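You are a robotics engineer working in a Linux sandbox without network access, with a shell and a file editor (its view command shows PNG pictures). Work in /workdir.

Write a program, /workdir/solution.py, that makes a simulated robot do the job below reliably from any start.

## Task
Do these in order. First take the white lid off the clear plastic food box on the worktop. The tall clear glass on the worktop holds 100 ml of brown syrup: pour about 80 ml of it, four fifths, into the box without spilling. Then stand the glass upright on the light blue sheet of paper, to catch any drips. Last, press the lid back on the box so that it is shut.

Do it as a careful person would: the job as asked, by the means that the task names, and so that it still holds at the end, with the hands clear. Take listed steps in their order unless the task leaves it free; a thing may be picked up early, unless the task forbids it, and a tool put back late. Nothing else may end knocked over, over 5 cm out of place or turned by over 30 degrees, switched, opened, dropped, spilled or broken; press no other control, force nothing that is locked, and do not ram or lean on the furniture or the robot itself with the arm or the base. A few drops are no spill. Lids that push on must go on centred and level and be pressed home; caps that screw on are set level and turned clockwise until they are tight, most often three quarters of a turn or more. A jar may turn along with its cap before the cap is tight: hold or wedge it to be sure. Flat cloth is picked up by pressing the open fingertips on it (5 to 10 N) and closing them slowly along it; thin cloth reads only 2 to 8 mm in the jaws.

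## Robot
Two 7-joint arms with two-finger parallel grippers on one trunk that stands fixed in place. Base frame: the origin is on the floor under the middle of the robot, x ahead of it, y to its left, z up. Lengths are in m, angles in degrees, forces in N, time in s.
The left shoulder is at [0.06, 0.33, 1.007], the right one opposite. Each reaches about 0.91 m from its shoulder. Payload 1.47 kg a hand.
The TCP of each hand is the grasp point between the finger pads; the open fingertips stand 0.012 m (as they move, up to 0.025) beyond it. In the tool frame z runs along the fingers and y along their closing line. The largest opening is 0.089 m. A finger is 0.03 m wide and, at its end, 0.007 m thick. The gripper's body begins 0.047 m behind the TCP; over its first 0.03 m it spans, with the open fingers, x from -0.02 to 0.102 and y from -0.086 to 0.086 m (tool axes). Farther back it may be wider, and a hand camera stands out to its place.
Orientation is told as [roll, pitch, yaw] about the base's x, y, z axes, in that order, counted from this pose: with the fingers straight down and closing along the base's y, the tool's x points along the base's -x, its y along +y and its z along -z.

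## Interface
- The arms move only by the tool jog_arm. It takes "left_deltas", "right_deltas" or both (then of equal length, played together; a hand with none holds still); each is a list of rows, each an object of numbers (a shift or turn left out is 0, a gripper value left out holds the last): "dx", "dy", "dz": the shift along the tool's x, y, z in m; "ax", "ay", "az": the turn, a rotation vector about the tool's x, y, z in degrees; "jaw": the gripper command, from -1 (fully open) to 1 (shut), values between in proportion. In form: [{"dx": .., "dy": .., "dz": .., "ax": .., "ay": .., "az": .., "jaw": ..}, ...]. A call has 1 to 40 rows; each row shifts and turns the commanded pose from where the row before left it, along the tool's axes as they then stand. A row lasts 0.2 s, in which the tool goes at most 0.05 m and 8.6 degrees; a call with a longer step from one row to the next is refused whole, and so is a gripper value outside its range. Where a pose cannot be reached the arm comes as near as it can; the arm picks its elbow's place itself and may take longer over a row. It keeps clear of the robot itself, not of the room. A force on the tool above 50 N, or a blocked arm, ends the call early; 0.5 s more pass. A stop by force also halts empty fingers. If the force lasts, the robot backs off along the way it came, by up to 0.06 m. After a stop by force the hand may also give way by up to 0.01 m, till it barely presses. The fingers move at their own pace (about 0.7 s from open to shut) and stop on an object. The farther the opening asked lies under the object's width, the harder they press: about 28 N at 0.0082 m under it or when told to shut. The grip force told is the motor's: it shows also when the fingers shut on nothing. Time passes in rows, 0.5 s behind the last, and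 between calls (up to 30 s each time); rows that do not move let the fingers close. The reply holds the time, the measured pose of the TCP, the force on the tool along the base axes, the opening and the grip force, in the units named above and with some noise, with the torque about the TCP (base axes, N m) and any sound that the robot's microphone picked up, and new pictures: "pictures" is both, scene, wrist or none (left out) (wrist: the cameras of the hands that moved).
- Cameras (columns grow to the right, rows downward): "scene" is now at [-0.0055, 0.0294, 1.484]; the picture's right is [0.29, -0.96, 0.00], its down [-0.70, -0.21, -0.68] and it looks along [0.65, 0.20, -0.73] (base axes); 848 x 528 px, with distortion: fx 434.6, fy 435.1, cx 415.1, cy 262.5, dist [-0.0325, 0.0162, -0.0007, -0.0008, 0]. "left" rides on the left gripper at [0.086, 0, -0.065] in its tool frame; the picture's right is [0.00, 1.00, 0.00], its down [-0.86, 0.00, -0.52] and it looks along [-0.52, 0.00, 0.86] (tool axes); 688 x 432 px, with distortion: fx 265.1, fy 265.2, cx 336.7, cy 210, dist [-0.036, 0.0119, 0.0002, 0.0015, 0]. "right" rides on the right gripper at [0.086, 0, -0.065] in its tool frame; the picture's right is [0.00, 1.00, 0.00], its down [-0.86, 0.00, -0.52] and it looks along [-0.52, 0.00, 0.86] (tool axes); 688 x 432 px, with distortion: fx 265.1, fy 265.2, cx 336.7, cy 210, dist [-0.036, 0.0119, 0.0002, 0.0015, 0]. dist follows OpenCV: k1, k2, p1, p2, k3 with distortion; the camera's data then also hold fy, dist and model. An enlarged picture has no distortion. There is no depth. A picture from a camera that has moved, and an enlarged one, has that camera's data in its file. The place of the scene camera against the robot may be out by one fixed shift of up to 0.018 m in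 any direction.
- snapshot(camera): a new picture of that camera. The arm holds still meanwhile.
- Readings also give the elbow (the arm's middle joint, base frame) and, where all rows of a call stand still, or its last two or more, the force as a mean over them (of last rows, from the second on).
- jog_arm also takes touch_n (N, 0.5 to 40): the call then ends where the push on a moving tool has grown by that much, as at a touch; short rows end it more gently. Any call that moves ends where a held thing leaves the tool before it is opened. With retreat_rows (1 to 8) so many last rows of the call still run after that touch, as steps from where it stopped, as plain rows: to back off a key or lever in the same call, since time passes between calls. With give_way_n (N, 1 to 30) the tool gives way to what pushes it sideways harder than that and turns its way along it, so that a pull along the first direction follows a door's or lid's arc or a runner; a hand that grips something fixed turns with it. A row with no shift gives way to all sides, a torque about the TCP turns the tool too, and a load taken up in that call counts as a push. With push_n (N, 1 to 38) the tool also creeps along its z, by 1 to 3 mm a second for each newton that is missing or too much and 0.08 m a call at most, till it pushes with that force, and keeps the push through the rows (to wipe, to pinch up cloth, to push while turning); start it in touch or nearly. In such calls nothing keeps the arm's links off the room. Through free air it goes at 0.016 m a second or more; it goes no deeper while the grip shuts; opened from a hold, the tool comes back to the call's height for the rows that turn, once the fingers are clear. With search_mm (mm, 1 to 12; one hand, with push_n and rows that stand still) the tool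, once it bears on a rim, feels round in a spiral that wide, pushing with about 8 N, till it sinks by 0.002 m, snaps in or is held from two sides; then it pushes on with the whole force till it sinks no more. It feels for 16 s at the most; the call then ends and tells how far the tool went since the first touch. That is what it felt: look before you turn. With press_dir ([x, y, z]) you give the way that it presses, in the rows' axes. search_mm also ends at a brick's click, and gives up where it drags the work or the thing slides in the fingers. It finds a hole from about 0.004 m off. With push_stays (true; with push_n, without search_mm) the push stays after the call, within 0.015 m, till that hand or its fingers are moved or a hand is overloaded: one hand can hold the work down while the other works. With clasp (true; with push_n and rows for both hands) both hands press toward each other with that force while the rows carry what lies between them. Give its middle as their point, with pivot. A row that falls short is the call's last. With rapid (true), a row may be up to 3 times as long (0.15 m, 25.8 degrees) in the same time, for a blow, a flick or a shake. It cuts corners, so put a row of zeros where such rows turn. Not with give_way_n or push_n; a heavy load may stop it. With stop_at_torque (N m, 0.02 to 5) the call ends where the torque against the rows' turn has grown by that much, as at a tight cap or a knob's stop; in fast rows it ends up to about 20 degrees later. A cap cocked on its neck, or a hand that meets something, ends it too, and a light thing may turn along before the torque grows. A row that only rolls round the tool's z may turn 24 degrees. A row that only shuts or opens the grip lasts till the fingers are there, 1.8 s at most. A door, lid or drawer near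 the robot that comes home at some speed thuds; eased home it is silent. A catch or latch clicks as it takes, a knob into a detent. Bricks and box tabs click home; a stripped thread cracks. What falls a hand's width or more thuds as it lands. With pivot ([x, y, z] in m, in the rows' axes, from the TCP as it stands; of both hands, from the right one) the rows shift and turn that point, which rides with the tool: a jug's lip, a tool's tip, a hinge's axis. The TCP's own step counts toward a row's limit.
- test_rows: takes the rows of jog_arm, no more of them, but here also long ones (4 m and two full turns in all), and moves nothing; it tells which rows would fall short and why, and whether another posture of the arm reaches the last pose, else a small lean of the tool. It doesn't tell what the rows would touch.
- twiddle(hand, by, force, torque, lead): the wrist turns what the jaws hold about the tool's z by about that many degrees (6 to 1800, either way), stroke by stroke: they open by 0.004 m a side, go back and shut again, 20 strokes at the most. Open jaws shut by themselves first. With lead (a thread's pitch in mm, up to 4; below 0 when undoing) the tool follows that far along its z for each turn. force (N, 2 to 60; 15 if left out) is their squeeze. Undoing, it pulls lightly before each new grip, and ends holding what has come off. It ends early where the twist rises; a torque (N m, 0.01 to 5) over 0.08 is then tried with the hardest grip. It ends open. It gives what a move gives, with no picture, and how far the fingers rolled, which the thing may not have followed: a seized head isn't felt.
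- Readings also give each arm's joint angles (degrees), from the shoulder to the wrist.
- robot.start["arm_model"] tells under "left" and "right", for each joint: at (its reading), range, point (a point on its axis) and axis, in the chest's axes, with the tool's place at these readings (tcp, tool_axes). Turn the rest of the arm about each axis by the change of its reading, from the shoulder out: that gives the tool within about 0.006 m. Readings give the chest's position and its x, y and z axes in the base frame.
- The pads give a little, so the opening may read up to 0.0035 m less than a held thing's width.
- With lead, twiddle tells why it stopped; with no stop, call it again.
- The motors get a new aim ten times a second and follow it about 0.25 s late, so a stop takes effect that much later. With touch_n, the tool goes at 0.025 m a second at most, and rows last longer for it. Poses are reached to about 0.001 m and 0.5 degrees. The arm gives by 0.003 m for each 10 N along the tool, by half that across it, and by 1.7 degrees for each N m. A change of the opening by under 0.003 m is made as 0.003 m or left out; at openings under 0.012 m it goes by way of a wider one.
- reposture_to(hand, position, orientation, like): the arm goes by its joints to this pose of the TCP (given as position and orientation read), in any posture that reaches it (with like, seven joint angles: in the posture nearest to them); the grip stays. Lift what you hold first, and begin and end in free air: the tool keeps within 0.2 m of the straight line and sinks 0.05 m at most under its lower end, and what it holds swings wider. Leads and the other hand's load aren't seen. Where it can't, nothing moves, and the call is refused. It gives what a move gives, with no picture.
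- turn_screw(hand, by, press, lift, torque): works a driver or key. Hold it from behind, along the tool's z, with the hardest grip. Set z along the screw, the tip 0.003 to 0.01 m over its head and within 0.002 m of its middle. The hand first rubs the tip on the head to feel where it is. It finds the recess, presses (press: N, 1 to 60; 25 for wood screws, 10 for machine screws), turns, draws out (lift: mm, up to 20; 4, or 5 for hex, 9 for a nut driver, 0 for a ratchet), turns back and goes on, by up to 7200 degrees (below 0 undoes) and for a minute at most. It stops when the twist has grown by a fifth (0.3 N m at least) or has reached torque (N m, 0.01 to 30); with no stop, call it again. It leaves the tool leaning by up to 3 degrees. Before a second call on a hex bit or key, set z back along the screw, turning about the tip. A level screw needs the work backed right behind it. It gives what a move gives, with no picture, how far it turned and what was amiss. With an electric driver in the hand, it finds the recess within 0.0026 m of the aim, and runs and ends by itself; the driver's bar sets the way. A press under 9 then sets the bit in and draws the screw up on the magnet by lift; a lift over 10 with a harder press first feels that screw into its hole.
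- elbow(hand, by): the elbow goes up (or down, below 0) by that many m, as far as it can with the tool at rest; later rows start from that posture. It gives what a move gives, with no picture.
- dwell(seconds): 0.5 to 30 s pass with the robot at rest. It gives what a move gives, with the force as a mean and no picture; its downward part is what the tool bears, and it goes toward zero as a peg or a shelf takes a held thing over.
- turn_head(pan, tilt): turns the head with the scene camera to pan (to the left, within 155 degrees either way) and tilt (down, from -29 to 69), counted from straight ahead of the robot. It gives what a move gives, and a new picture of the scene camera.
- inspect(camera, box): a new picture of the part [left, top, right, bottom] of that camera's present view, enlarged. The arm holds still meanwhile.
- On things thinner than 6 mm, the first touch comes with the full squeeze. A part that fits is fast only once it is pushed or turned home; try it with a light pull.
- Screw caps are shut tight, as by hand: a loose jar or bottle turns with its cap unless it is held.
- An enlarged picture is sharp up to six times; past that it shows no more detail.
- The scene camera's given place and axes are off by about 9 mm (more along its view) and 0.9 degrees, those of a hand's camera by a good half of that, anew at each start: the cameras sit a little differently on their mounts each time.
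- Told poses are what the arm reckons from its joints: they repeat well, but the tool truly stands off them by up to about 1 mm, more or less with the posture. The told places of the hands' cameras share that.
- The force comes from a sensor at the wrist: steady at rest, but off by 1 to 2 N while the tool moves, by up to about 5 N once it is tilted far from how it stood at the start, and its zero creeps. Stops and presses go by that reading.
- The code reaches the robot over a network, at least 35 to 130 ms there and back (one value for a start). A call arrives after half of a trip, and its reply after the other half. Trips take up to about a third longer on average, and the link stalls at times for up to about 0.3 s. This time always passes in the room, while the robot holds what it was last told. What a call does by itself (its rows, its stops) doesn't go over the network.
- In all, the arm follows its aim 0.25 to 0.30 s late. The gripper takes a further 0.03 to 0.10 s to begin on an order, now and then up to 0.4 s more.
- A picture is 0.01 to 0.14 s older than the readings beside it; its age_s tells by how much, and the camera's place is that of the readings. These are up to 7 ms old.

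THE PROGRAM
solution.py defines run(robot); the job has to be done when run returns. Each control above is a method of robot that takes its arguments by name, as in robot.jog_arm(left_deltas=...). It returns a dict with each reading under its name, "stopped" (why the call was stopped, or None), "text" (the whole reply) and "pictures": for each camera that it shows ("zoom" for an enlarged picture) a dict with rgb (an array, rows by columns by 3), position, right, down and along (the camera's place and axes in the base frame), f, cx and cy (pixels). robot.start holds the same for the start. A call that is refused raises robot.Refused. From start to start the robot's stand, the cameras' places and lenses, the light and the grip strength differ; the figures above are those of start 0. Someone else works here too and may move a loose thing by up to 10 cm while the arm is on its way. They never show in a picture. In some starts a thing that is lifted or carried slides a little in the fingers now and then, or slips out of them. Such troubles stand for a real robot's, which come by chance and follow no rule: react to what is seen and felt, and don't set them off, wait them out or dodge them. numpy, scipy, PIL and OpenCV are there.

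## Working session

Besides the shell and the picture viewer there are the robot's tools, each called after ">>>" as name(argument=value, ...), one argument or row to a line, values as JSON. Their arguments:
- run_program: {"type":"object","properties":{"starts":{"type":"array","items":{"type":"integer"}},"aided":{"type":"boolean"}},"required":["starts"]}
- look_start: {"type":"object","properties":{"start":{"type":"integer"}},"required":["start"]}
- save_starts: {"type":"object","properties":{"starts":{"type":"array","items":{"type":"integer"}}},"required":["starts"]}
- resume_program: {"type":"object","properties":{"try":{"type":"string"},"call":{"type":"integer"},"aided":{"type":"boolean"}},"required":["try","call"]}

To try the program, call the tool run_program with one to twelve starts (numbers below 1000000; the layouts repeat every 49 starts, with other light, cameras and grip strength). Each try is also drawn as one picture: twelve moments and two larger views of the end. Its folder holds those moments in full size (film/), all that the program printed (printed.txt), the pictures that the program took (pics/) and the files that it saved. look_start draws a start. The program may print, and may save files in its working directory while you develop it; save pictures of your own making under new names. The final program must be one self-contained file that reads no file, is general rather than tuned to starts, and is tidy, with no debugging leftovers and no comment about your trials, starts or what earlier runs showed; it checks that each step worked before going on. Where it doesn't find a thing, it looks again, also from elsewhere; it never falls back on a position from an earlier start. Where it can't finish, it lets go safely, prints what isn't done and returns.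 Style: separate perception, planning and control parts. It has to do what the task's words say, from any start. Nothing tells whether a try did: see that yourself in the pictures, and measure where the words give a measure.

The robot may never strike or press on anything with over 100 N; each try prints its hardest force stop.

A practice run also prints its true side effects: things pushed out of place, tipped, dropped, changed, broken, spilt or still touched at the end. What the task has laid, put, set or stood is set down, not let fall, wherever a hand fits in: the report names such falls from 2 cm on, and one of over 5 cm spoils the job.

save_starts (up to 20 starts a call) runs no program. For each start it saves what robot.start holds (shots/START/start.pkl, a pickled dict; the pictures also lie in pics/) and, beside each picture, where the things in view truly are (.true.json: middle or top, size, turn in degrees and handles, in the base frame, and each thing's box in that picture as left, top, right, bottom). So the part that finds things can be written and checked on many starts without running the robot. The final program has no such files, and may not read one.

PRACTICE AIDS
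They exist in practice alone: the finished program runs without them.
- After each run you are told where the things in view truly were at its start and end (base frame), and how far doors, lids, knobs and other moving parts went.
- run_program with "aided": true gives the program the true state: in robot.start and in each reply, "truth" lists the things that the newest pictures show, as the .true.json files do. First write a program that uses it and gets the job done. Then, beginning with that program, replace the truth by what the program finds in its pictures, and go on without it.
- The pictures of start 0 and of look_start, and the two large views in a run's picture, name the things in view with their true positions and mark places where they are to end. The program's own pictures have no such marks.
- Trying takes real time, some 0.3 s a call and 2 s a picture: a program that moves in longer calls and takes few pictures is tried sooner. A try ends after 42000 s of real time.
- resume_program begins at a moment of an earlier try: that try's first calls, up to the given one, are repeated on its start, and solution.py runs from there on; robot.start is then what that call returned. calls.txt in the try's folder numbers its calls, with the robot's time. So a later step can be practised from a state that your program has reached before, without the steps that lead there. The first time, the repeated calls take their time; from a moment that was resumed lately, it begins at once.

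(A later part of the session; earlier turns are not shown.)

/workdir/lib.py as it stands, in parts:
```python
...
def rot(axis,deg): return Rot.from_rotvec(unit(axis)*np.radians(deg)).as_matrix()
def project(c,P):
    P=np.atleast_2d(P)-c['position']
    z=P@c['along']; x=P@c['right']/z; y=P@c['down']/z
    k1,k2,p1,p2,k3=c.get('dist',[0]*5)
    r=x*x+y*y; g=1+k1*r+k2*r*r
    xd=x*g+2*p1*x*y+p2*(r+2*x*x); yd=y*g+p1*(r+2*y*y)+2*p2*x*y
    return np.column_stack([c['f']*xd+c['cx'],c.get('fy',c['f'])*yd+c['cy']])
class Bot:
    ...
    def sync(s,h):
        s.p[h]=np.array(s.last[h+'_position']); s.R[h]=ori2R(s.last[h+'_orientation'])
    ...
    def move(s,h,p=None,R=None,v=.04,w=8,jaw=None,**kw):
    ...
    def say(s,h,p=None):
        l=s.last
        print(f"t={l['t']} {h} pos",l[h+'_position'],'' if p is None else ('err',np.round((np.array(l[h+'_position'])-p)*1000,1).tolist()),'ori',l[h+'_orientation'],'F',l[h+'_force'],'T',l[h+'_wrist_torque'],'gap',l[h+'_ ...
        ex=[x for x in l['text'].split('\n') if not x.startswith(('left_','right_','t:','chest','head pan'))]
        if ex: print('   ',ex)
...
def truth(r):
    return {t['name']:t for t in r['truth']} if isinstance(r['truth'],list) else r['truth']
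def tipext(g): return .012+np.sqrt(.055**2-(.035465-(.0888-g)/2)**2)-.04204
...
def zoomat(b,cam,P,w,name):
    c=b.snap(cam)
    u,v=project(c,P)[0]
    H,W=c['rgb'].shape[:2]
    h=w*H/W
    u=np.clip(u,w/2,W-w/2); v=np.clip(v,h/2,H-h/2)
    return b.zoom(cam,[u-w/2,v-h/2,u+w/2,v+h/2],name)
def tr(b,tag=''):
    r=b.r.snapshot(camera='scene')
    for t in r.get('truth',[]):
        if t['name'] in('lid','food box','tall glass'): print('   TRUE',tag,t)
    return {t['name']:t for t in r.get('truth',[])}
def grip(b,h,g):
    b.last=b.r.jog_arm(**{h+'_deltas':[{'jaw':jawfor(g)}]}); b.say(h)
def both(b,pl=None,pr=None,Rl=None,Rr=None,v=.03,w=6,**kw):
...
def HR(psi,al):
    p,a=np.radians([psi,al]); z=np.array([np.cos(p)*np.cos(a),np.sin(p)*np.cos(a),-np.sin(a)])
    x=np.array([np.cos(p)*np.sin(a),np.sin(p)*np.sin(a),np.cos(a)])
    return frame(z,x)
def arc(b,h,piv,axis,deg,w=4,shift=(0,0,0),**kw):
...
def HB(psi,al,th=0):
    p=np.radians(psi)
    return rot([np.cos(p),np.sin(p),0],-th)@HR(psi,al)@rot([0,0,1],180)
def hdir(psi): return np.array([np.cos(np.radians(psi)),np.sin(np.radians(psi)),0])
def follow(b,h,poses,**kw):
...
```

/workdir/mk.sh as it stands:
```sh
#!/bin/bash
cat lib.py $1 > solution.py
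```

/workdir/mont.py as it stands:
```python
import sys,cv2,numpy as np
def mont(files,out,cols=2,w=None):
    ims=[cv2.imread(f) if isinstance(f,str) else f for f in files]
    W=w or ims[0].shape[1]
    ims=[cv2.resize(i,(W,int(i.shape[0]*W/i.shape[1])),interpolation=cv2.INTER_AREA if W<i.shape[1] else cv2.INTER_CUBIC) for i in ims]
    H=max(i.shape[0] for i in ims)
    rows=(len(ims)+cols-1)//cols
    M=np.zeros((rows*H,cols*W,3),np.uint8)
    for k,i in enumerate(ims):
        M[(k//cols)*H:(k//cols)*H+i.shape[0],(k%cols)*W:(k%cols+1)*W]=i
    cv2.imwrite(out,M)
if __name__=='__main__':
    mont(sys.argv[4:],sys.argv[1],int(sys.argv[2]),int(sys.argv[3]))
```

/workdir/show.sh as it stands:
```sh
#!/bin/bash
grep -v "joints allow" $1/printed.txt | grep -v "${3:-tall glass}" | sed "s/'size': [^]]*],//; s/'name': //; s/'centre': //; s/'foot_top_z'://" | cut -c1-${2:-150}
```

```bash
cd /workdir && ./show.sh runs/021_start4 190 | grep -v "food box"; python mont.py /tmp/m.png 3 560 runs/021_start4/s0.png runs/021_start4/s1.png runs/021_start4/r0.png
```

```text
   TRUE  {'lid', [0.471, 0.095, 0.976],  'yaw': -90.0, 'tilt': 0,  [0.967, 0.985]}
t=41.5 left pos [0.4703, 0.1993, 0.9614]  ori [-0.3, 62.3, 89.9] F [-0.3, 0.2, -0.1] T [-0.02, -0.02, 0.03] gap 0.0639 0.1 J [-14.4, 0.8, 4.2, 132.4, 63.0, 78.1, -132.9] stop None
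   TRUE  {'lid', [0.471, 0.095, 0.975],  'yaw': -90.0, 'tilt': 0,  [0.966, 0.983]}
t=42.8 left pos [0.4703, 0.2498, 0.9615] ('err', [-0.3, 0.4, 0.1]) ori [-0.3, 62.4, 89.9] F [0.1, 0.1, -0.1] T [-0.01, 0.0, -0.03] gap 0.0639 0.1 J [-18.0, 3.0, 0.4, 129.4, 58.3, 83.3, -134.
t=44.2 left pos [0.4702, 0.2995, 1.0419] ('err', [-0.4, 0.1, 0.5]) ori [-0.3, 62.3, 89.9] F [0.0, 0.1, 0.0] T [-0.01, -0.01, -0.02] gap 0.0639 0.0 J [-21.8, -0.3, -3.6, 120.1, 53.6, 95.5, -1
   TRUE  {'lid', [0.471, 0.095, 0.975],  'yaw': -90.0, 'tilt': 0,  [0.966, 0.983]}
t=45.8 right pos [0.4642, -0.101, 1.0214]  ori [0.4, 66.0, -89.6] F [-0.4, 1.3, 1.5] T [-0.29, -0.05, -0.04] gap 0.0 22.5 J [13.3, -6.2, -9.4, 133.1, 71.6, 72.3, -123.4] stop None
t=48.0 right pos [0.4709, 0.0951, 1.0397] ('err', [-0.1, 0.1, -0.3]) ori [0.1, -0.1, -90.0] F [0.0, 0.0, 0.2] T [0.01, 0.0, 0.0] gap 0.0 22.8 J [56.9, 24.3, -14.9, 73.7, 6.0, 82.8, -47.5] st
t=48.9 right pos [0.4711, 0.0947, 1.0145] ('err', [0.1, -0.3, 0.3]) ori [0.0, 0.0, -90.0] F [-0.3, -0.7, 0.8] T [0.09, -0.05, 0.0] gap 0.0 22.7 J [56.9, 23.9, -14.5, 78.5, 6.0, 78.4, -47.7] 
[-0.2, -0.4, 0.5]
t=52.1 right pos [0.4715, 0.0949, 1.0038] ('err', [0.5, -0.1, 6.6]) ori [0.0, 0.0, -90.0] F [-0.4, 0.1, 0.8] T [-0.03, -0.05, 0.01] gap 0.0 22.3 J [56.8, 23.9, -14.3, 80.1, 5.9, 76.8, -47.7]
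   TRUE  {'lid', [0.471, 0.095, 0.975],  'yaw': -90.0, 'tilt': 0,  [0.966, 0.983]}
t=53.0 right pos [0.4716, 0.0949, 1.0038] ('err', [0.1, 0.0, 1.0]) ori [0.0, 0.0, -90.0] F [-0.1, 0.3, 2.2] T [-0.03, -0.04, 0.01] gap 0.0 21.9 J [56.9, 23.9, -14.3, 80.1, 5.9, 76.7, -47.7] 
   dwell [0.4716, 0.0949, 1.0037] [-0.2, 0.2, 2.8] head pan, tilt: [4.9, 44.9]
   TRUE  {'lid', [0.471, 0.095, 0.975],  'yaw': -90.0, 'tilt': 0,  [0.966, 0.983]}
t=54.9 right pos [0.4716, 0.0949, 1.0037] ('err', [0.1, 0.0, 1.9]) ori [0.1, 0.0, -90.0] F [-0.6, 0.0, 4.0] T [-0.02, -0.05, 0.01] gap 0.0 22.4 J [56.8, 23.9, -14.3, 80.2, 5.9, 76.6, -47.7] 
   dwell [0.4716, 0.0949, 1.0037] [-0.4, 0.1, 4.1] head pan, tilt: [4.9, 44.9]
   TRUE  {'lid', [0.471, 0.095, 0.975],  'yaw': -90.0, 'tilt': 0,  [0.966, 0.983]}
t=56.8 right pos [0.4717, 0.095, 1.0037] ('err', [0.2, 0.1, 2.9]) ori [0.1, 0.1, -90.0] F [-0.8, -0.2, 5.4] T [-0.04, -0.04, 0.01] gap 0.0 21.4 J [56.8, 23.9, -14.3, 80.2, 5.9, 76.6, -47.7] 
   dwell [0.4718, 0.095, 1.0037] [-0.4, 0.1, 5.3] head pan, tilt: [4.9, 44.9]
   TRUE  {'lid', [0.471, 0.095, 0.975],  'yaw': -90.0, 'tilt': 0,  [0.966, 0.983]}
t=58.7 right pos [0.4717, 0.095, 1.0036] ('err', [0.2, 0.1, 3.8]) ori [0.2, 0.1, -90.0] F [0.5, 0.3, 6.5] T [-0.05, -0.07, 0.01] gap 0.0 21.7 J [56.9, 23.7, -14.3, 80.4, 5.8, 76.3, -47.6] st
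   dwell [0.4715, 0.095, 1.0036] [0.2, 0.1, 6.6] head pan, tilt: [4.9, 44.9]
   TRUE  {'lid', [0.471, 0.095, 0.975],  'yaw': -90.0, 'tilt': 0,  [0.966, 0.983]}
t=60.6 right pos [0.4715, 0.0951, 1.0036] ('err', [0.0, 0.2, 4.8]) ori [0.2, 0.1, -90.0] F [-1.2, -0.7, 8.0] T [-0.06, -0.02, 0.0] gap 0.0 21.9 J [56.9, 23.8, -14.3, 80.3, 5.9, 76.4, -47.6] 
   dwell [0.4717, 0.0952, 1.0036] [-0.9, -0.6, 7.9] head pan, tilt: [4.9, 44.9]
   TRUE  {'lid', [0.471, 0.095, 0.975],  'yaw': -90.0, 'tilt': 0,  [0.966, 0.983]}
t=62.5 right pos [0.4716, 0.0952, 1.0035] ('err', [0.1, 0.3, 5.7]) ori [0.3, 0.2, -90.0] F [-0.1, -0.4, 9.1] T [-0.06, -0.05, 0.0] gap 0.0 22.2 J [56.9, 23.7, -14.3, 80.5, 5.8, 76.2, -47.6] 
   dwell [0.4715, 0.0953, 1.0035] [-0.2, -0.2, 9.0] head pan, tilt: [4.9, 44.9]
   TRUE  {'lid', [0.471, 0.095, 0.974],  'yaw': -90.0, 'tilt': 0,  [0.966, 0.983]}
t=64.4 right pos [0.4716, 0.0953, 1.0035] ('err', [0.1, 0.4, 6.7]) ori [0.2, 0.2, -90.0] F [-2.2, -1.7, 10.6] T [-0.09, 0.0, -0.03] gap 0.0 21.7 J [56.9, 23.8, -14.3, 80.4, 5.9, 76.3, -47.6]
   dwell [0.4717, 0.0953, 1.0035] [-2.1, -1.6, 10.6] head pan, tilt: [4.9, 44.9]
   TRUE  {'lid', [0.471, 0.095, 0.974],  'yaw': -90.0, 'tilt': 0,  [0.966, 0.983]}
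t=66.3 right pos [0.4717, 0.0953, 1.0034] ('err', [0.2, 0.4, 7.6]) ori [0.3, 0.2, -90.1] F [-0.9, -1.1, 11.7] T [-0.09, -0.03, -0.04] gap 0.0 21.7 J [56.9, 23.7, -14.3, 80.6, 5.8, 76.1, -47.
   dwell [0.4717, 0.0954, 1.0034] [-1.0, -1.1, 11.7] head pan, tilt: [4.9, 44.9]
   TRUE  {'lid', [0.471, 0.095, 0.974],  'yaw': -90.0, 'tilt': 0,  [0.966, 0.983]}
t=68.3 right pos [0.4717, 0.0954, 1.0034] ('err', [0.2, 0.5, 8.6]) ori [0.4, 0.2, -90.0] F [-1.4, -1.6, 13.1] T [-0.1, -0.03, -0.03] gap 0.0 22.1 J [56.9, 23.6, -14.3, 80.7, 5.8, 76.0, -47.5
   dwell [0.4717, 0.0954, 1.0034] [-1.3, -1.6, 13.1] head pan, tilt: [4.9, 44.9]
   TRUE  {'lid', [0.471, 0.095, 0.974],  'yaw': -90.0, 'tilt': 0,  [0.966, 0.983]}
t=70.2 right pos [0.4717, 0.0954, 1.0034] ('err', [0.2, 0.5, 9.6]) ori [0.4, 0.3, -90.1] F [-1.8, -2.0, 14.4] T [-0.12, -0.01, -0.03] gap 0.0 21.9 J [56.9, 23.6, -14.3, 80.7, 5.8, 75.9, -47.
   dwell [0.4717, 0.0954, 1.0034] [-1.7, -1.9, 14.2] head pan, tilt: [4.9, 44.9]
   TRUE  {'lid', [0.471, 0.095, 0.974],  'yaw': -90.0, 'tilt': 0,  [0.966, 0.983]}
t=72.2 right pos [0.4717, 0.0954, 1.0033] ('err', [0.2, 0.5, 10.5]) ori [0.4, 0.3, -90.0] F [-2.4, -2.5, 15.8] T [-0.17, 0.0, -0.04] gap 0.0 21.9 J [56.9, 23.6, -14.2, 80.7, 5.7, 75.9, -47.5
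   dwell [0.4717, 0.0954, 1.0033] [-2.3, -2.3, 15.7] head pan, tilt: [4.9, 44.9]
   TRUE  {'lid', [0.471, 0.095, 0.974],  'yaw': -90.0, 'tilt': 0,  [0.966, 0.983]}
t=74.1 right pos [0.4716, 0.0956, 1.0035] ('err', [0.1, 0.7, 11.7]) ori [0.4, 0.3, -90.0] F [-2.1, -2.3, 15.6] T [-0.14, 0.01, -0.02] gap 0.0 22.0 J [56.9, 23.6, -14.2, 80.7, 5.7, 75.9, -47.
   dwell [0.4716, 0.0956, 1.0035] [-2.2, -2.2, 15.6] head pan, tilt: [4.9, 44.9]
   TRUE  {'lid', [0.471, 0.095, 0.974],  'yaw': -90.0, 'tilt': 0,  [0.966, 0.983]}
t=76.0 right pos [0.4716, 0.0955, 1.0035] ('err', [0.1, 0.6, 12.7]) ori [0.5, 0.4, -90.0] F [-2.2, -1.2, 16.6] T [-0.14, 0.0, -0.04] gap 0.0 22.1 J [56.9, 23.5, -14.2, 81.0, 5.7, 75.7, -47.5
   dwell [0.4716, 0.0955, 1.0035] [-2.2, -1.2, 16.6] head pan, tilt: [4.9, 44.9]
   TRUE  {'lid', [0.471, 0.095, 0.974],  'yaw': -90.0, 'tilt': 0,  [0.966, 0.983]}
t=77.9 right pos [0.4717, 0.0955, 1.0035] ('err', [0.2, 0.6, 13.7]) ori [0.5, 0.4, -90.0] F [-2.8, -1.7, 17.9] T [-0.15, 0.0, -0.04] gap 0.0 21.9 J [56.9, 23.4, -14.2, 81.0, 5.7, 75.6, -47.5
   dwell [0.4717, 0.0955, 1.0035] [-2.5, -1.6, 17.9] head pan, tilt: [4.9, 44.9]
   TRUE  {'lid', [0.471, 0.095, 0.974],  'yaw': -90.0, 'tilt': 0,  [0.966, 0.983]}
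t=80.2 right pos [0.4712, 0.0949, 1.0487] ('err', [-0.3, 0.0, -1.1]) ori [0.0, 0.0, -90.0] F [0.1, 0.0, 0.4] T [0.01, 0.02, 0.0] gap 0.0 22.5 J [55.7, 24.4, -13.5, 71.9, 5.6, 84.4, -47.3] st
t=81.8 right pos [0.4713, -0.0559, 1.0793] ('err', [-0.2, -0.8, -0.5]) ori [0.0, 0.1, -90.0] F [-0.3, -0.8, 0.4] T [0.11, -0.04, -0.01] gap 0.0 22.6 J [49.6, 3.3, -16.5, 94.8, 1.0, 82.0, -57
   TRUE  {'lid', [0.47, 0.094, 0.975],  'yaw': -90.0, 'tilt': 0,  [0.966, 0.983]}
```

View /tmp/m.png

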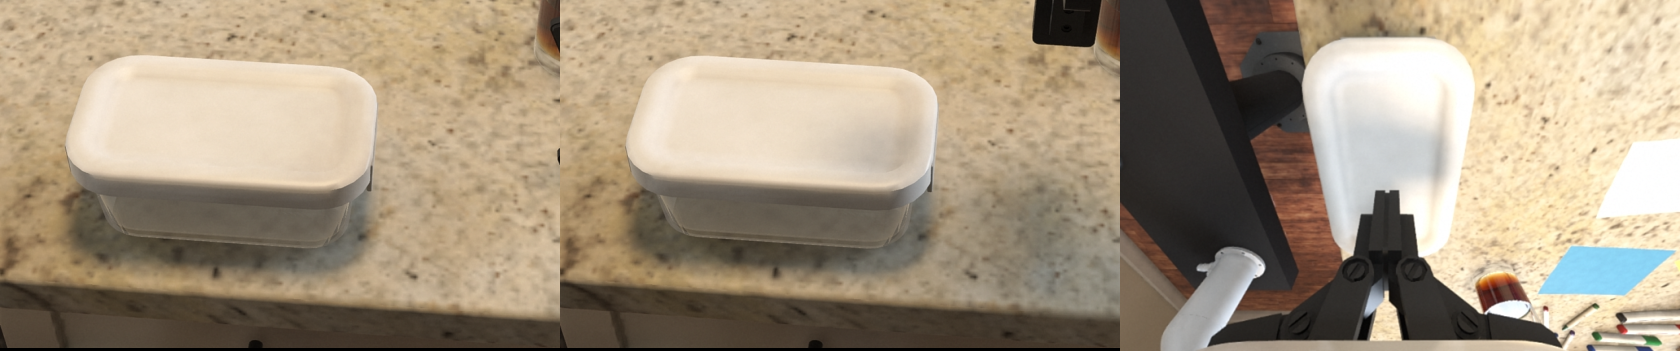

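```bash
cd /workdir && tail -8 runs/021_start4/calls.txt && cat > e16.py <<'EOF'
def run(robot):
    b=Bot(robot)
    T=tr(b)
    L=np.array(T['lid']['centre'])
    R=HR(90,90)
    b.move('right',[L[0],L[1],1.05],R)
    b.move('right',[L[0],L[1],.978+tipext(0)+.008],R)
    b.move('right',[L[0],L[1],.978+tipext(0)-.005],R,v=.002,touch_n=2)
    for f in (10,20,24,28,32,35,38):
        b.last=r=robot.jog_arm(right_deltas=[{}]*8,push_n=f,push_stays=True); b.say('right')
        tr(b)
    b.sync('right')
    b.move('right',b.p['right']+[0,0,.06],R,v=.02)
    b.move('right',b.p['right']+[0,-.15,.03],R,v=.04)
    tr(b)
    zoomat(b,'scene',L-[0,0,.02],150,'s1')
EOF
./mk.sh e16.py
```

```text
84 77.9 s jog_arm
85 79.0 s dwell
86 79.0 s snapshot
87 80.2 s jog_arm
88 81.8 s jog_arm
89 81.8 s snapshot
90 81.9 s snapshot
91 82.0 s inspect
```

>>> resume_program(
  try="021_start4",
  call=90,
  aided=true,
)

```text
start 4: the program ran to its end; ended at 106 s after 23 calls; force stops 0; side effects: none; picture: runs/022_start4/film.png
truly, at the start (base frame, m): food box middle [0.465, 0.1, 0.944], turned -90.0 degrees; tall glass middle [0.62, -0.12, 0.989], turned -90.0 degrees; craft paper middle [0.785, -0.12, 0.914], its own corners [[0.713, -0.058, 0.914], [0.705, -0.172, 0.916], [0.857, -0.182, 0.914], [0.864, -0.069, 0.914]], 100% lying open; lid middle [0.465, 0.1, 0.973], turned -90.0 degrees
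truly, at the end (base frame, m): food box middle [0.471, 0.095, 0.944], turned -90.0 degrees; tall glass middle [0.62, -0.12, 0.989], turned -90.0 degrees; craft paper middle [0.785, -0.12, 0.914], its own corners [[0.713, -0.058, 0.914], [0.705, -0.172, 0.916], [0.857, -0.182, 0.914], [0.864, -0.069, 0.914]], 100% lying open; lid middle [0.471, 0.095, 0.973], turned -90.0 degrees; crayon middle [0.692, -0.26, 0.918], turned -78.0 degrees; middle cupboard drawer middle [0.693, 0.0, 0.79], slid to 0.0 (shut 0.0, open 0.575); note paper middle [0.785, 0.05, 0.914], its own corners [[0.711, 0.094, 0.914], [0.72, -0.006, 0.916], [0.859, 0.006, 0.914], [0.85, 0.106, 0.914]], 100% lying open; crayon middle [0.75, -0.255, 0.918], turned -69.0 degrees; top left drawer unit drawer middle [0.693, 0.5, 0.789], slid to 0.0 (shut 0.0, open 0.575); glue stick middle [0.855, 0.347, 0.957], turned -142.0 degrees; crayon middle [0.718, -0.345, 0.918], turned -106.0 degrees; crayon middle [0.808, -0.25, 0.918], turned -104.0 degrees
truly, parts that move: middle cupboard drawer slides from 0 (shut) to 575 (open) mm: 0 at the start, 0 to 0 on the way, 0 at the end; top left drawer unit drawer slides from 0 (shut) to 575 (open) mm: 0 at the start, 0 to 0 on the way, 0 at the end; glue slides from 0 (shut) to 20 (open) mm: 8 at the start, 8 to 8 on the way, 8 at the end; glue stick knob turns from 0 (shut) to 1800 (open) degrees: 720 at the start, 720 to 720 on the way, 720 at the end
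 'lid', 'centre': [0.471, 0.095, 0.973], 'size': [0.17, 0.098, 0.017], 'yaw': -90.0, 'tilt': 0, 'foot_top_z': [0.965, 0.982]}
t=99.6 right pos [0.4701, 0.0952, 1.0023]  ori [0.9, 0.6, -90.0] F [-8.1, -7.2, 35.0] T [-0.45, 0.15, -0.03] gap 0.0 21.9 J [56.0, 22.8, -12.8, 82.1, 4.9, 74.6, -47.0] stop None
    ["right joints allow a turn about the tool's z of: [240.0, -130.0]"]
   TRUE  {'name': 'food box', 'centre': [0.471, 0.095, 0.944], 'size': [0.162, 0.09, 0.061], 'yaw': -90.0, 'tilt': 0, 'foot_top_z': [0.914, 0.975]}
   TRUE  {'name': 'tall glass', 'centre': [0.62, -0.12, 0.989], 'size': [0.064, 0.062, 0.15], 'yaw': -90.0, 'tilt': 0, 'foot_top_z': [0.914, 1.064]}
   TRUE  {'name': 'lid', 'centre': [0.471, 0.095, 0.973], 'size': [0.17, 0.098, 0.017], 'yaw': -90.0, 'tilt': 0, 'foot_top_z': [0.965, 0.982]}
t=101.9 right pos [0.4703, 0.0954, 1.0023]  ori [1.0, 0.7, -90.0] F [-9.2, -8.1, 37.7] T [-0.5, 0.15, -0.04] gap 0.0 21.4 J [56.0, 22.8, -12.7, 82.1, 4.9, 74.5, -46.9] stop None
    ["right joints allow a turn about the tool's z of: [250.0, -130.0]"]
   TRUE  {'name': 'food box', 'centre': [0.471, 0.095, 0.944], 'size': [0.162, 0.09, 0.061], 'yaw': -90.0, 'tilt': 0, 'foot_top_z': [0.914, 0.975]}
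   TRUE  {'name': 'tall glass', 'centre': [0.62, -0.12, 0.989], 'size': [0.064, 0.062, 0.15], 'yaw': -90.0, 'tilt': 0, 'foot_top_z': [0.914, 1.064]}
   TRUE  {'name': 'lid', 'centre': [0.471, 0.095, 0.973], 'size': [0.17, 0.098, 0.017], 'yaw': -90.0, 'tilt': 0, 'foot_top_z': [0.965, 0.982]}
t=103.3 right pos [0.4705, 0.095, 1.0323] ('err', [0.2, -0.4, -30.0]) ori [-1.1, -0.5, -90.2] F [0.0, -0.2, 0.5] T [0.04, -0.01, 0.01] gap 0.0 22.9 J [54.2, 24.9, -11.7, 73.4, 5.3, 83.3, -46.9] stop None
    ["right joints allow a turn about the tool's z of: [240.0, -130.0]"]
t=105.5 right pos [0.4727, -0.0546, 1.0638] ('err', [2.4, -0.0, -28.5]) ori [-1.1, -0.5, -90.2] F [0.0, -0.4, 0.4] T [0.07, 0.0, 0.0] gap 0.0 23.0 J [47.7, 4.5, -14.8, 95.6, 1.4, 81.3, -57.1] stop None
    ["right joints allow a turn about the tool's z of: [230.0, -110.0]"]
   TRUE  {'name': 'food box', 'centre': [0.471, 0.095, 0.944], 'size': [0.162, 0.09, 0.061], 'yaw': -90.0, 'tilt': 0, 'foot_top_z': [0.914, 0.975]}
   TRUE  {'name': 'tall glass', 'centre': [0.62, -0.12, 0.989], 'size': [0.064, 0.062, 0.15], 'yaw': -90.0, 'tilt': 0, 'foot_top_z': [0.914, 1.064]}
   TRUE  {'name': 'lid', 'centre': [0.471, 0.095, 0.973], 'size': [0.17, 0.098, 0.017], 'yaw': -90.0, 'tilt': 0, 'foot_top_z': [0.965, 0.982]}
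```

```bash
cd /workdir && ./show.sh runs/022_start4 400 | grep -v "food box" | cut -c1-130,230-400
```

```text
   TRUE  {'lid', [0.47, 0.094, 0.975],  'yaw': -90.0, 'tilt': 0,  [0.966, 0.983]}
t=83.5 right pos [0.4697, 0.0946, 1.0499] ('err', [-0.3, 0.6, -0.1]) ori [0.0, -0.1, -90.0] F [-0.4, -0.3, 0.0] T [0.05, -0.05, 0.
t=84.5 right pos [0.4697, 0.0941, 1.0107] ('err', [-0.3, 0.1, 0.5]) ori [0.0, -0.1, -89.9] F [-0.2, 0.0, 0.0] T [0.0, -0.03, 0.0] 
t=86.1 right pos [0.4698, 0.0944, 1.004] ('err', [-0.2, 0.4, 6.8]) ori [0.0, 0.0, -90.0] F [-0.4, -0.1, 0.9] T [-0.01, -0.03, -0.0he force on the tool changed by as much as was asked; the commanded pose now lies on the row's line, as far along as the tool got
t=88.3 right pos [0.4703, 0.0949, 1.0037]  ori [0.2, 0.2, -90.0] F [-2.7, -2.5, 9.8] T [-0.07, 0.03, -0.01] gap 0.0 22.2 J [56.0, 
   TRUE  {'lid', [0.471, 0.095, 0.974],  'yaw': -90.0, 'tilt': 0,  [0.966, 0.983]}
t=90.6 right pos [0.4703, 0.0949, 1.0034]  ori [0.6, 0.4, -90.0] F [-4.4, -5.1, 19.6] T [-0.22, 0.08, -0.01] gap 0.0 22.5 J [56.0,
   TRUE  {'lid', [0.471, 0.095, 0.974],  'yaw': -90.0, 'tilt': 0,  [0.966, 0.983]}
t=92.8 right pos [0.4704, 0.0951, 1.0033]  ori [0.6, 0.4, -90.1] F [-5.7, -6.2, 23.6] T [-0.27, 0.09, -0.02] gap 0.0 22.4 J [56.0,
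   TRUE  {'lid', [0.471, 0.095, 0.974],  'yaw': -90.0, 'tilt': 0,  [0.966, 0.983]}
t=95.1 right pos [0.4699, 0.095, 1.0023]  ori [0.7, 0.5, -90.1] F [-6.9, -7.1, 27.6] T [-0.36, 0.1, -0.03] gap 0.0 21.8 J [56.0, 2
   TRUE  {'lid', [0.471, 0.095, 0.973],  'yaw': -90.0, 'tilt': 0,  [0.965, 0.982]}
t=97.4 right pos [0.47, 0.0951, 1.0023]  ori [0.9, 0.6, -90.0] F [-7.7, -6.7, 32.3] T [-0.42, 0.12, -0.04] gap 0.0 22.3 J [56.0, 2
   TRUE  {'lid', [0.471, 0.095, 0.973],  'yaw': -90.0, 'tilt': 0,  [0.965, 0.982]}
t=99.6 right pos [0.4701, 0.0952, 1.0023]  ori [0.9, 0.6, -90.0] F [-8.1, -7.2, 35.0] T [-0.45, 0.15, -0.03] gap 0.0 21.9 J [56.0,
   TRUE  {'lid', [0.471, 0.095, 0.973],  'yaw': -90.0, 'tilt': 0,  [0.965, 0.982]}
t=101.9 right pos [0.4703, 0.0954, 1.0023]  ori [1.0, 0.7, -90.0] F [-9.2, -8.1, 37.7] T [-0.5, 0.15, -0.04] gap 0.0 21.4 J [56.0,
   TRUE  {'lid', [0.471, 0.095, 0.973],  'yaw': -90.0, 'tilt': 0,  [0.965, 0.982]}
t=103.3 right pos [0.4705, 0.095, 1.0323] ('err', [0.2, -0.4, -30.0]) ori [-1.1, -0.5, -90.2] F [0.0, -0.2, 0.5] T [0.04, -0.01, 0
t=105.5 right pos [0.4727, -0.0546, 1.0638] ('err', [2.4, -0.0, -28.5]) ori [-1.1, -0.5, -90.2] F [0.0, -0.4, 0.4] T [0.07, 0.0, 0
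   TRUE  {'lid', [0.471, 0.095, 0.973],  'yaw': -90.0, 'tilt': 0,  [0.965, 0.982]}
```

```bash
cd /workdir && cat > e17.py <<'EOF'
def run(robot):
    b=Bot(robot); log=[]
    def say(h,p=None):
        l=b.last
        print(f"t={l['t']} {h}",l[h+'_position'],'' if p is None else np.round((np.array(l[h+'_position'])-p)*1000,1).tolist(),'F',l[h+'_force'],'gap',l[h+'_finger_gap'],'J',np.round(l[h+'_joint angles']).astype(int).tolist(),l['stopped'] or '',[x for x in l['text'].split('\n') if 'sound' in x or 'hear' in x] or '')
    b.say=say
    def repost(h,p,R,like=None):
        b.repost(h,p,R,like); b.p[h],b.R[h]=np.array(p,float),R
    T={}
    def look(tag,*cams,zoom=None):
        for cam in cams:
            r=robot.snapshot(camera=cam); T.update(truth(r))
            log.append(dict(tag=tag,cam=cam,pic=r['pictures'][cam],truth=truth(r),read={k:b.last[k] for k in b.last if k.startswith(('left_','right_'))},keys=list(r)))
            if cam=='scene' and zoom is not None:
                u,v=project(r['pictures'][cam],zoom)[0]; w=170;h=w*528/848
                z=robot.inspect(camera='scene',box=[int(u-w/2),int(v-h/2),int(u+w/2),int(v+h/2)])
                log.append(dict(tag=tag,cam='zoom',pic=z['pictures']['zoom'],truth=dict(T)))
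        print('TRUE',tag,*[f"| {n[:5]} {T[n]['centre']} {T[n].get('yaw')} {T[n].get('tilt')}" for n in('lid','food box','tall glass','craft paper') if n in T])
    def pos(n): return np.array(T[n]['centre'])
    try:
        T.update(truth(robot.start))
        for cam in('left','right','scene'):
            log.append(dict(tag='start',cam=cam,pic=robot.start['pictures'][cam],truth=dict(T),read={k:robot.start[k] for k in robot.start if k.startswith(('left_','right_'))}))
        r=robot.turn_head(pan=5,tilt=45); T.update(truth(r))
        log.append(dict(tag='head',cam='scene',pic=r['pictures']['scene'],truth=dict(T)))
        L=pos('lid')
        repost('right',L+[-.02,-.26,.2],HR(25,55),like=[45,-5,-15,110,30,70,-137]); look('mid','right')
        repost('left',L+[-.02,.24,.2],HR(-25,55),like=[15,-5,0,110,30,90,-140]); look('mid','left','scene',zoom=L)
        repost('right',L+[0,-.16,.1],HR(90,24),like=[39,12,-15,129,97,62,-137])
        repost('left',L+[0,.2,.1],HR(-90,27),like=[-18,11,1,132,73,96,-145])
        grip(b,'left',.064)
        look('hover','left','right','scene',zoom=L)
        for k in range(3):
            L=pos('lid'); yaw=(T['lid']['yaw']+180)%180-90; Q=rot([0,0,1],yaw); a=Q[:,1]; L0=L*[1,1,0]
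            RR=Q@HR(90,24); R1=Q@HR(-90,27)
            off=R1@np.array([.015,0,tipext(.051)]); tip=L0+a*.079+[0,0,.9615]
            both(b,tip-off+a*.03+[0,0,.1],L0-a*.13+[0,0,1.05],R1,RR)
            both(b,tip-off+a*.03,L0-a*.13+[0,0,.942])
            look('pre','left','right','scene',zoom=L)
            if np.linalg.norm(pos('lid')-L)<.003: break
            print('MOVED')
            both(b,b.p['left']+[0,0,.1],b.p['right']+[0,0,.1])
        b.move('right',L0-a*.062+[0,0,.942],v=.008)
        grip(b,'right',0)
        b.move('left',tip-off,v=.003)
        grip(b,'left',0)
        look('gripped','left','scene',zoom=L)
        piv=L0-a*.056+[0,0,.956]
        for k in range(2):
            arc(b,'right',piv,Q[:,0],-13,w=2); b.say('left')
        b.move('left',b.p['left']+[0,0,.002],v=.002)
        look('peeled','left')
        arc(b,'right',piv,Q[:,0],26,w=3)
        b.move('left',b.p['left']+[0,0,.036],v=.004)
        look('lifted','left','scene',zoom=L)
        b.move('left',b.p['left']+a*.2,v=.03)
        b.move('left',b.p['left']-[0,0,.036],v=.01)
        grip(b,'right',.089)
        b.move('right',b.p['right']-a*.08,v=.02)
        b.move('right',b.p['right']-a*.04+[0,0,.1])
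        look('open','left','right','scene',zoom=L)
        G=pos('tall glass'); G[2]=1.014
        R=HB(60,20)
        repost('right',G-hdir(60)*.12+[0,0,.04],R,like=[8,-5,-13,133,92,60,55])
        for k in range(3):
            look('ghover','right','scene',zoom=G)
            G=pos('tall glass'); G[2]=1.014
            b.move('right',G-hdir(60)*.08,R)
            look('gpre','right')
            if np.linalg.norm((pos('tall glass')-G)[:2])<.003: break
            print('MOVED')
            b.move('right',b.p['right']-hdir(60)*.06+[0,0,.04])
        b.move('right',G,R,v=.01)
        grip(b,'right',0)
        look('ggrip','right')
        b.move('right',G+[0,0,.02],v=.01)
        look('glift','right','scene')
        B=pos('food box')
        b.move('right',[B[0]+.06,B[1]-.03,1.095],HB(70,20),v=.02,w=4)
        robot.dwell(seconds=10)
        look('gpour','right','scene',zoom=B)
        P=pos('craft paper'); P[2]=1.014
        b.move('right',P+[0,0,.04],HB(50,20),v=.02,w=4)
        look('gover','right','scene',zoom=P)
        P=pos('craft paper'); P[2]=1.014
        b.move('right',P+[0,0,.02],v=.02)
        b.move('right',P-[0,0,.012],v=.003,touch_n=3)
        grip(b,'right',.089)
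        b.move('right',b.p['right']-hdir(50)*.1,v=.02)
        look('gdown','right','left','scene',zoom=B)
        b.move('right',b.p['right']+[-.05,-.08,.1])
        B=pos('food box'); yaw=(T['food box']['yaw']+180)%180-90; Q=rot([0,0,1],yaw)
        R1=HR(-90,27)
        Ct=R1.T@(np.array([.4645-.0453,.1+.0813,.965])-np.array([.4649,.2051,.9588]))
        def put(ox,oy,d,pitch,roll):
            R=Q@rot([1,0,0],-pitch)@rot([0,1,0],-roll)@R1
            C=np.array([B[0],B[1],.975])+Q@np.array([-.045+ox/1e3,.081+oy/1e3,-d/1e3])
            return C-R@Ct,R
        W=np.array([(-4,10,-20,9,7),(-4,10,7.5,9,7),(-4,-2,7.5,9,7),(-4,-6,7.5,-.7,7),(2,-6.5,7.5,-.7,7),(6,-7,7.5,-.5,0)])
        b.move('left',b.p['left']+[0,0,.04])
        b.move('left',*put(*W[0]),v=.03)
        look('lover','left','scene',zoom=B)
        for a_,c,n in zip(W[:-1],W[1:],(5,4,8,3,6)):
            follow(b,'left',[put(*(a_+(c-a_)*(i+1)/n)) for i in range(n)])
        look('lon','left','scene',zoom=B)
        grip(b,'left',.064)
        b.move('left',b.p['left']+Q[:,1]*.05,v=.02)
        look('lfree','left','scene',zoom=B)
        b.move('left',b.p['left']+[0,.07,.08],v=.03)
        if T['lid']['tilt']>1: return
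        L=pos('lid'); R=HR(90,90)
        grip(b,'right',0)
        repost('right',[L[0],L[1]-.05,1.1],R,like=[56,24,-14,75,5,80,-47])
        b.move('right',[L[0],L[1],.978+tipext(0)+.008],R)
        b.move('right',[L[0],L[1],.978+tipext(0)-.005],R,v=.002,touch_n=2)
        for f in (5,15,25,32,38):
            b.last=robot.jog_arm(right_deltas=[{}]*8,push_n=f); b.say('right')
        b.last=robot.jog_arm(right_deltas=[{'dz':-.02}]*4); b.say('right'); b.sync('right')
        b.move('right',b.p['right']+[0,-.2,.03],v=.04)
        look('end','scene',zoom=L)
    finally:
        pickle.dump(log,open('log.pkl','wb'))
EOF
./mk.sh e17.py
```

```text
(no output)
```

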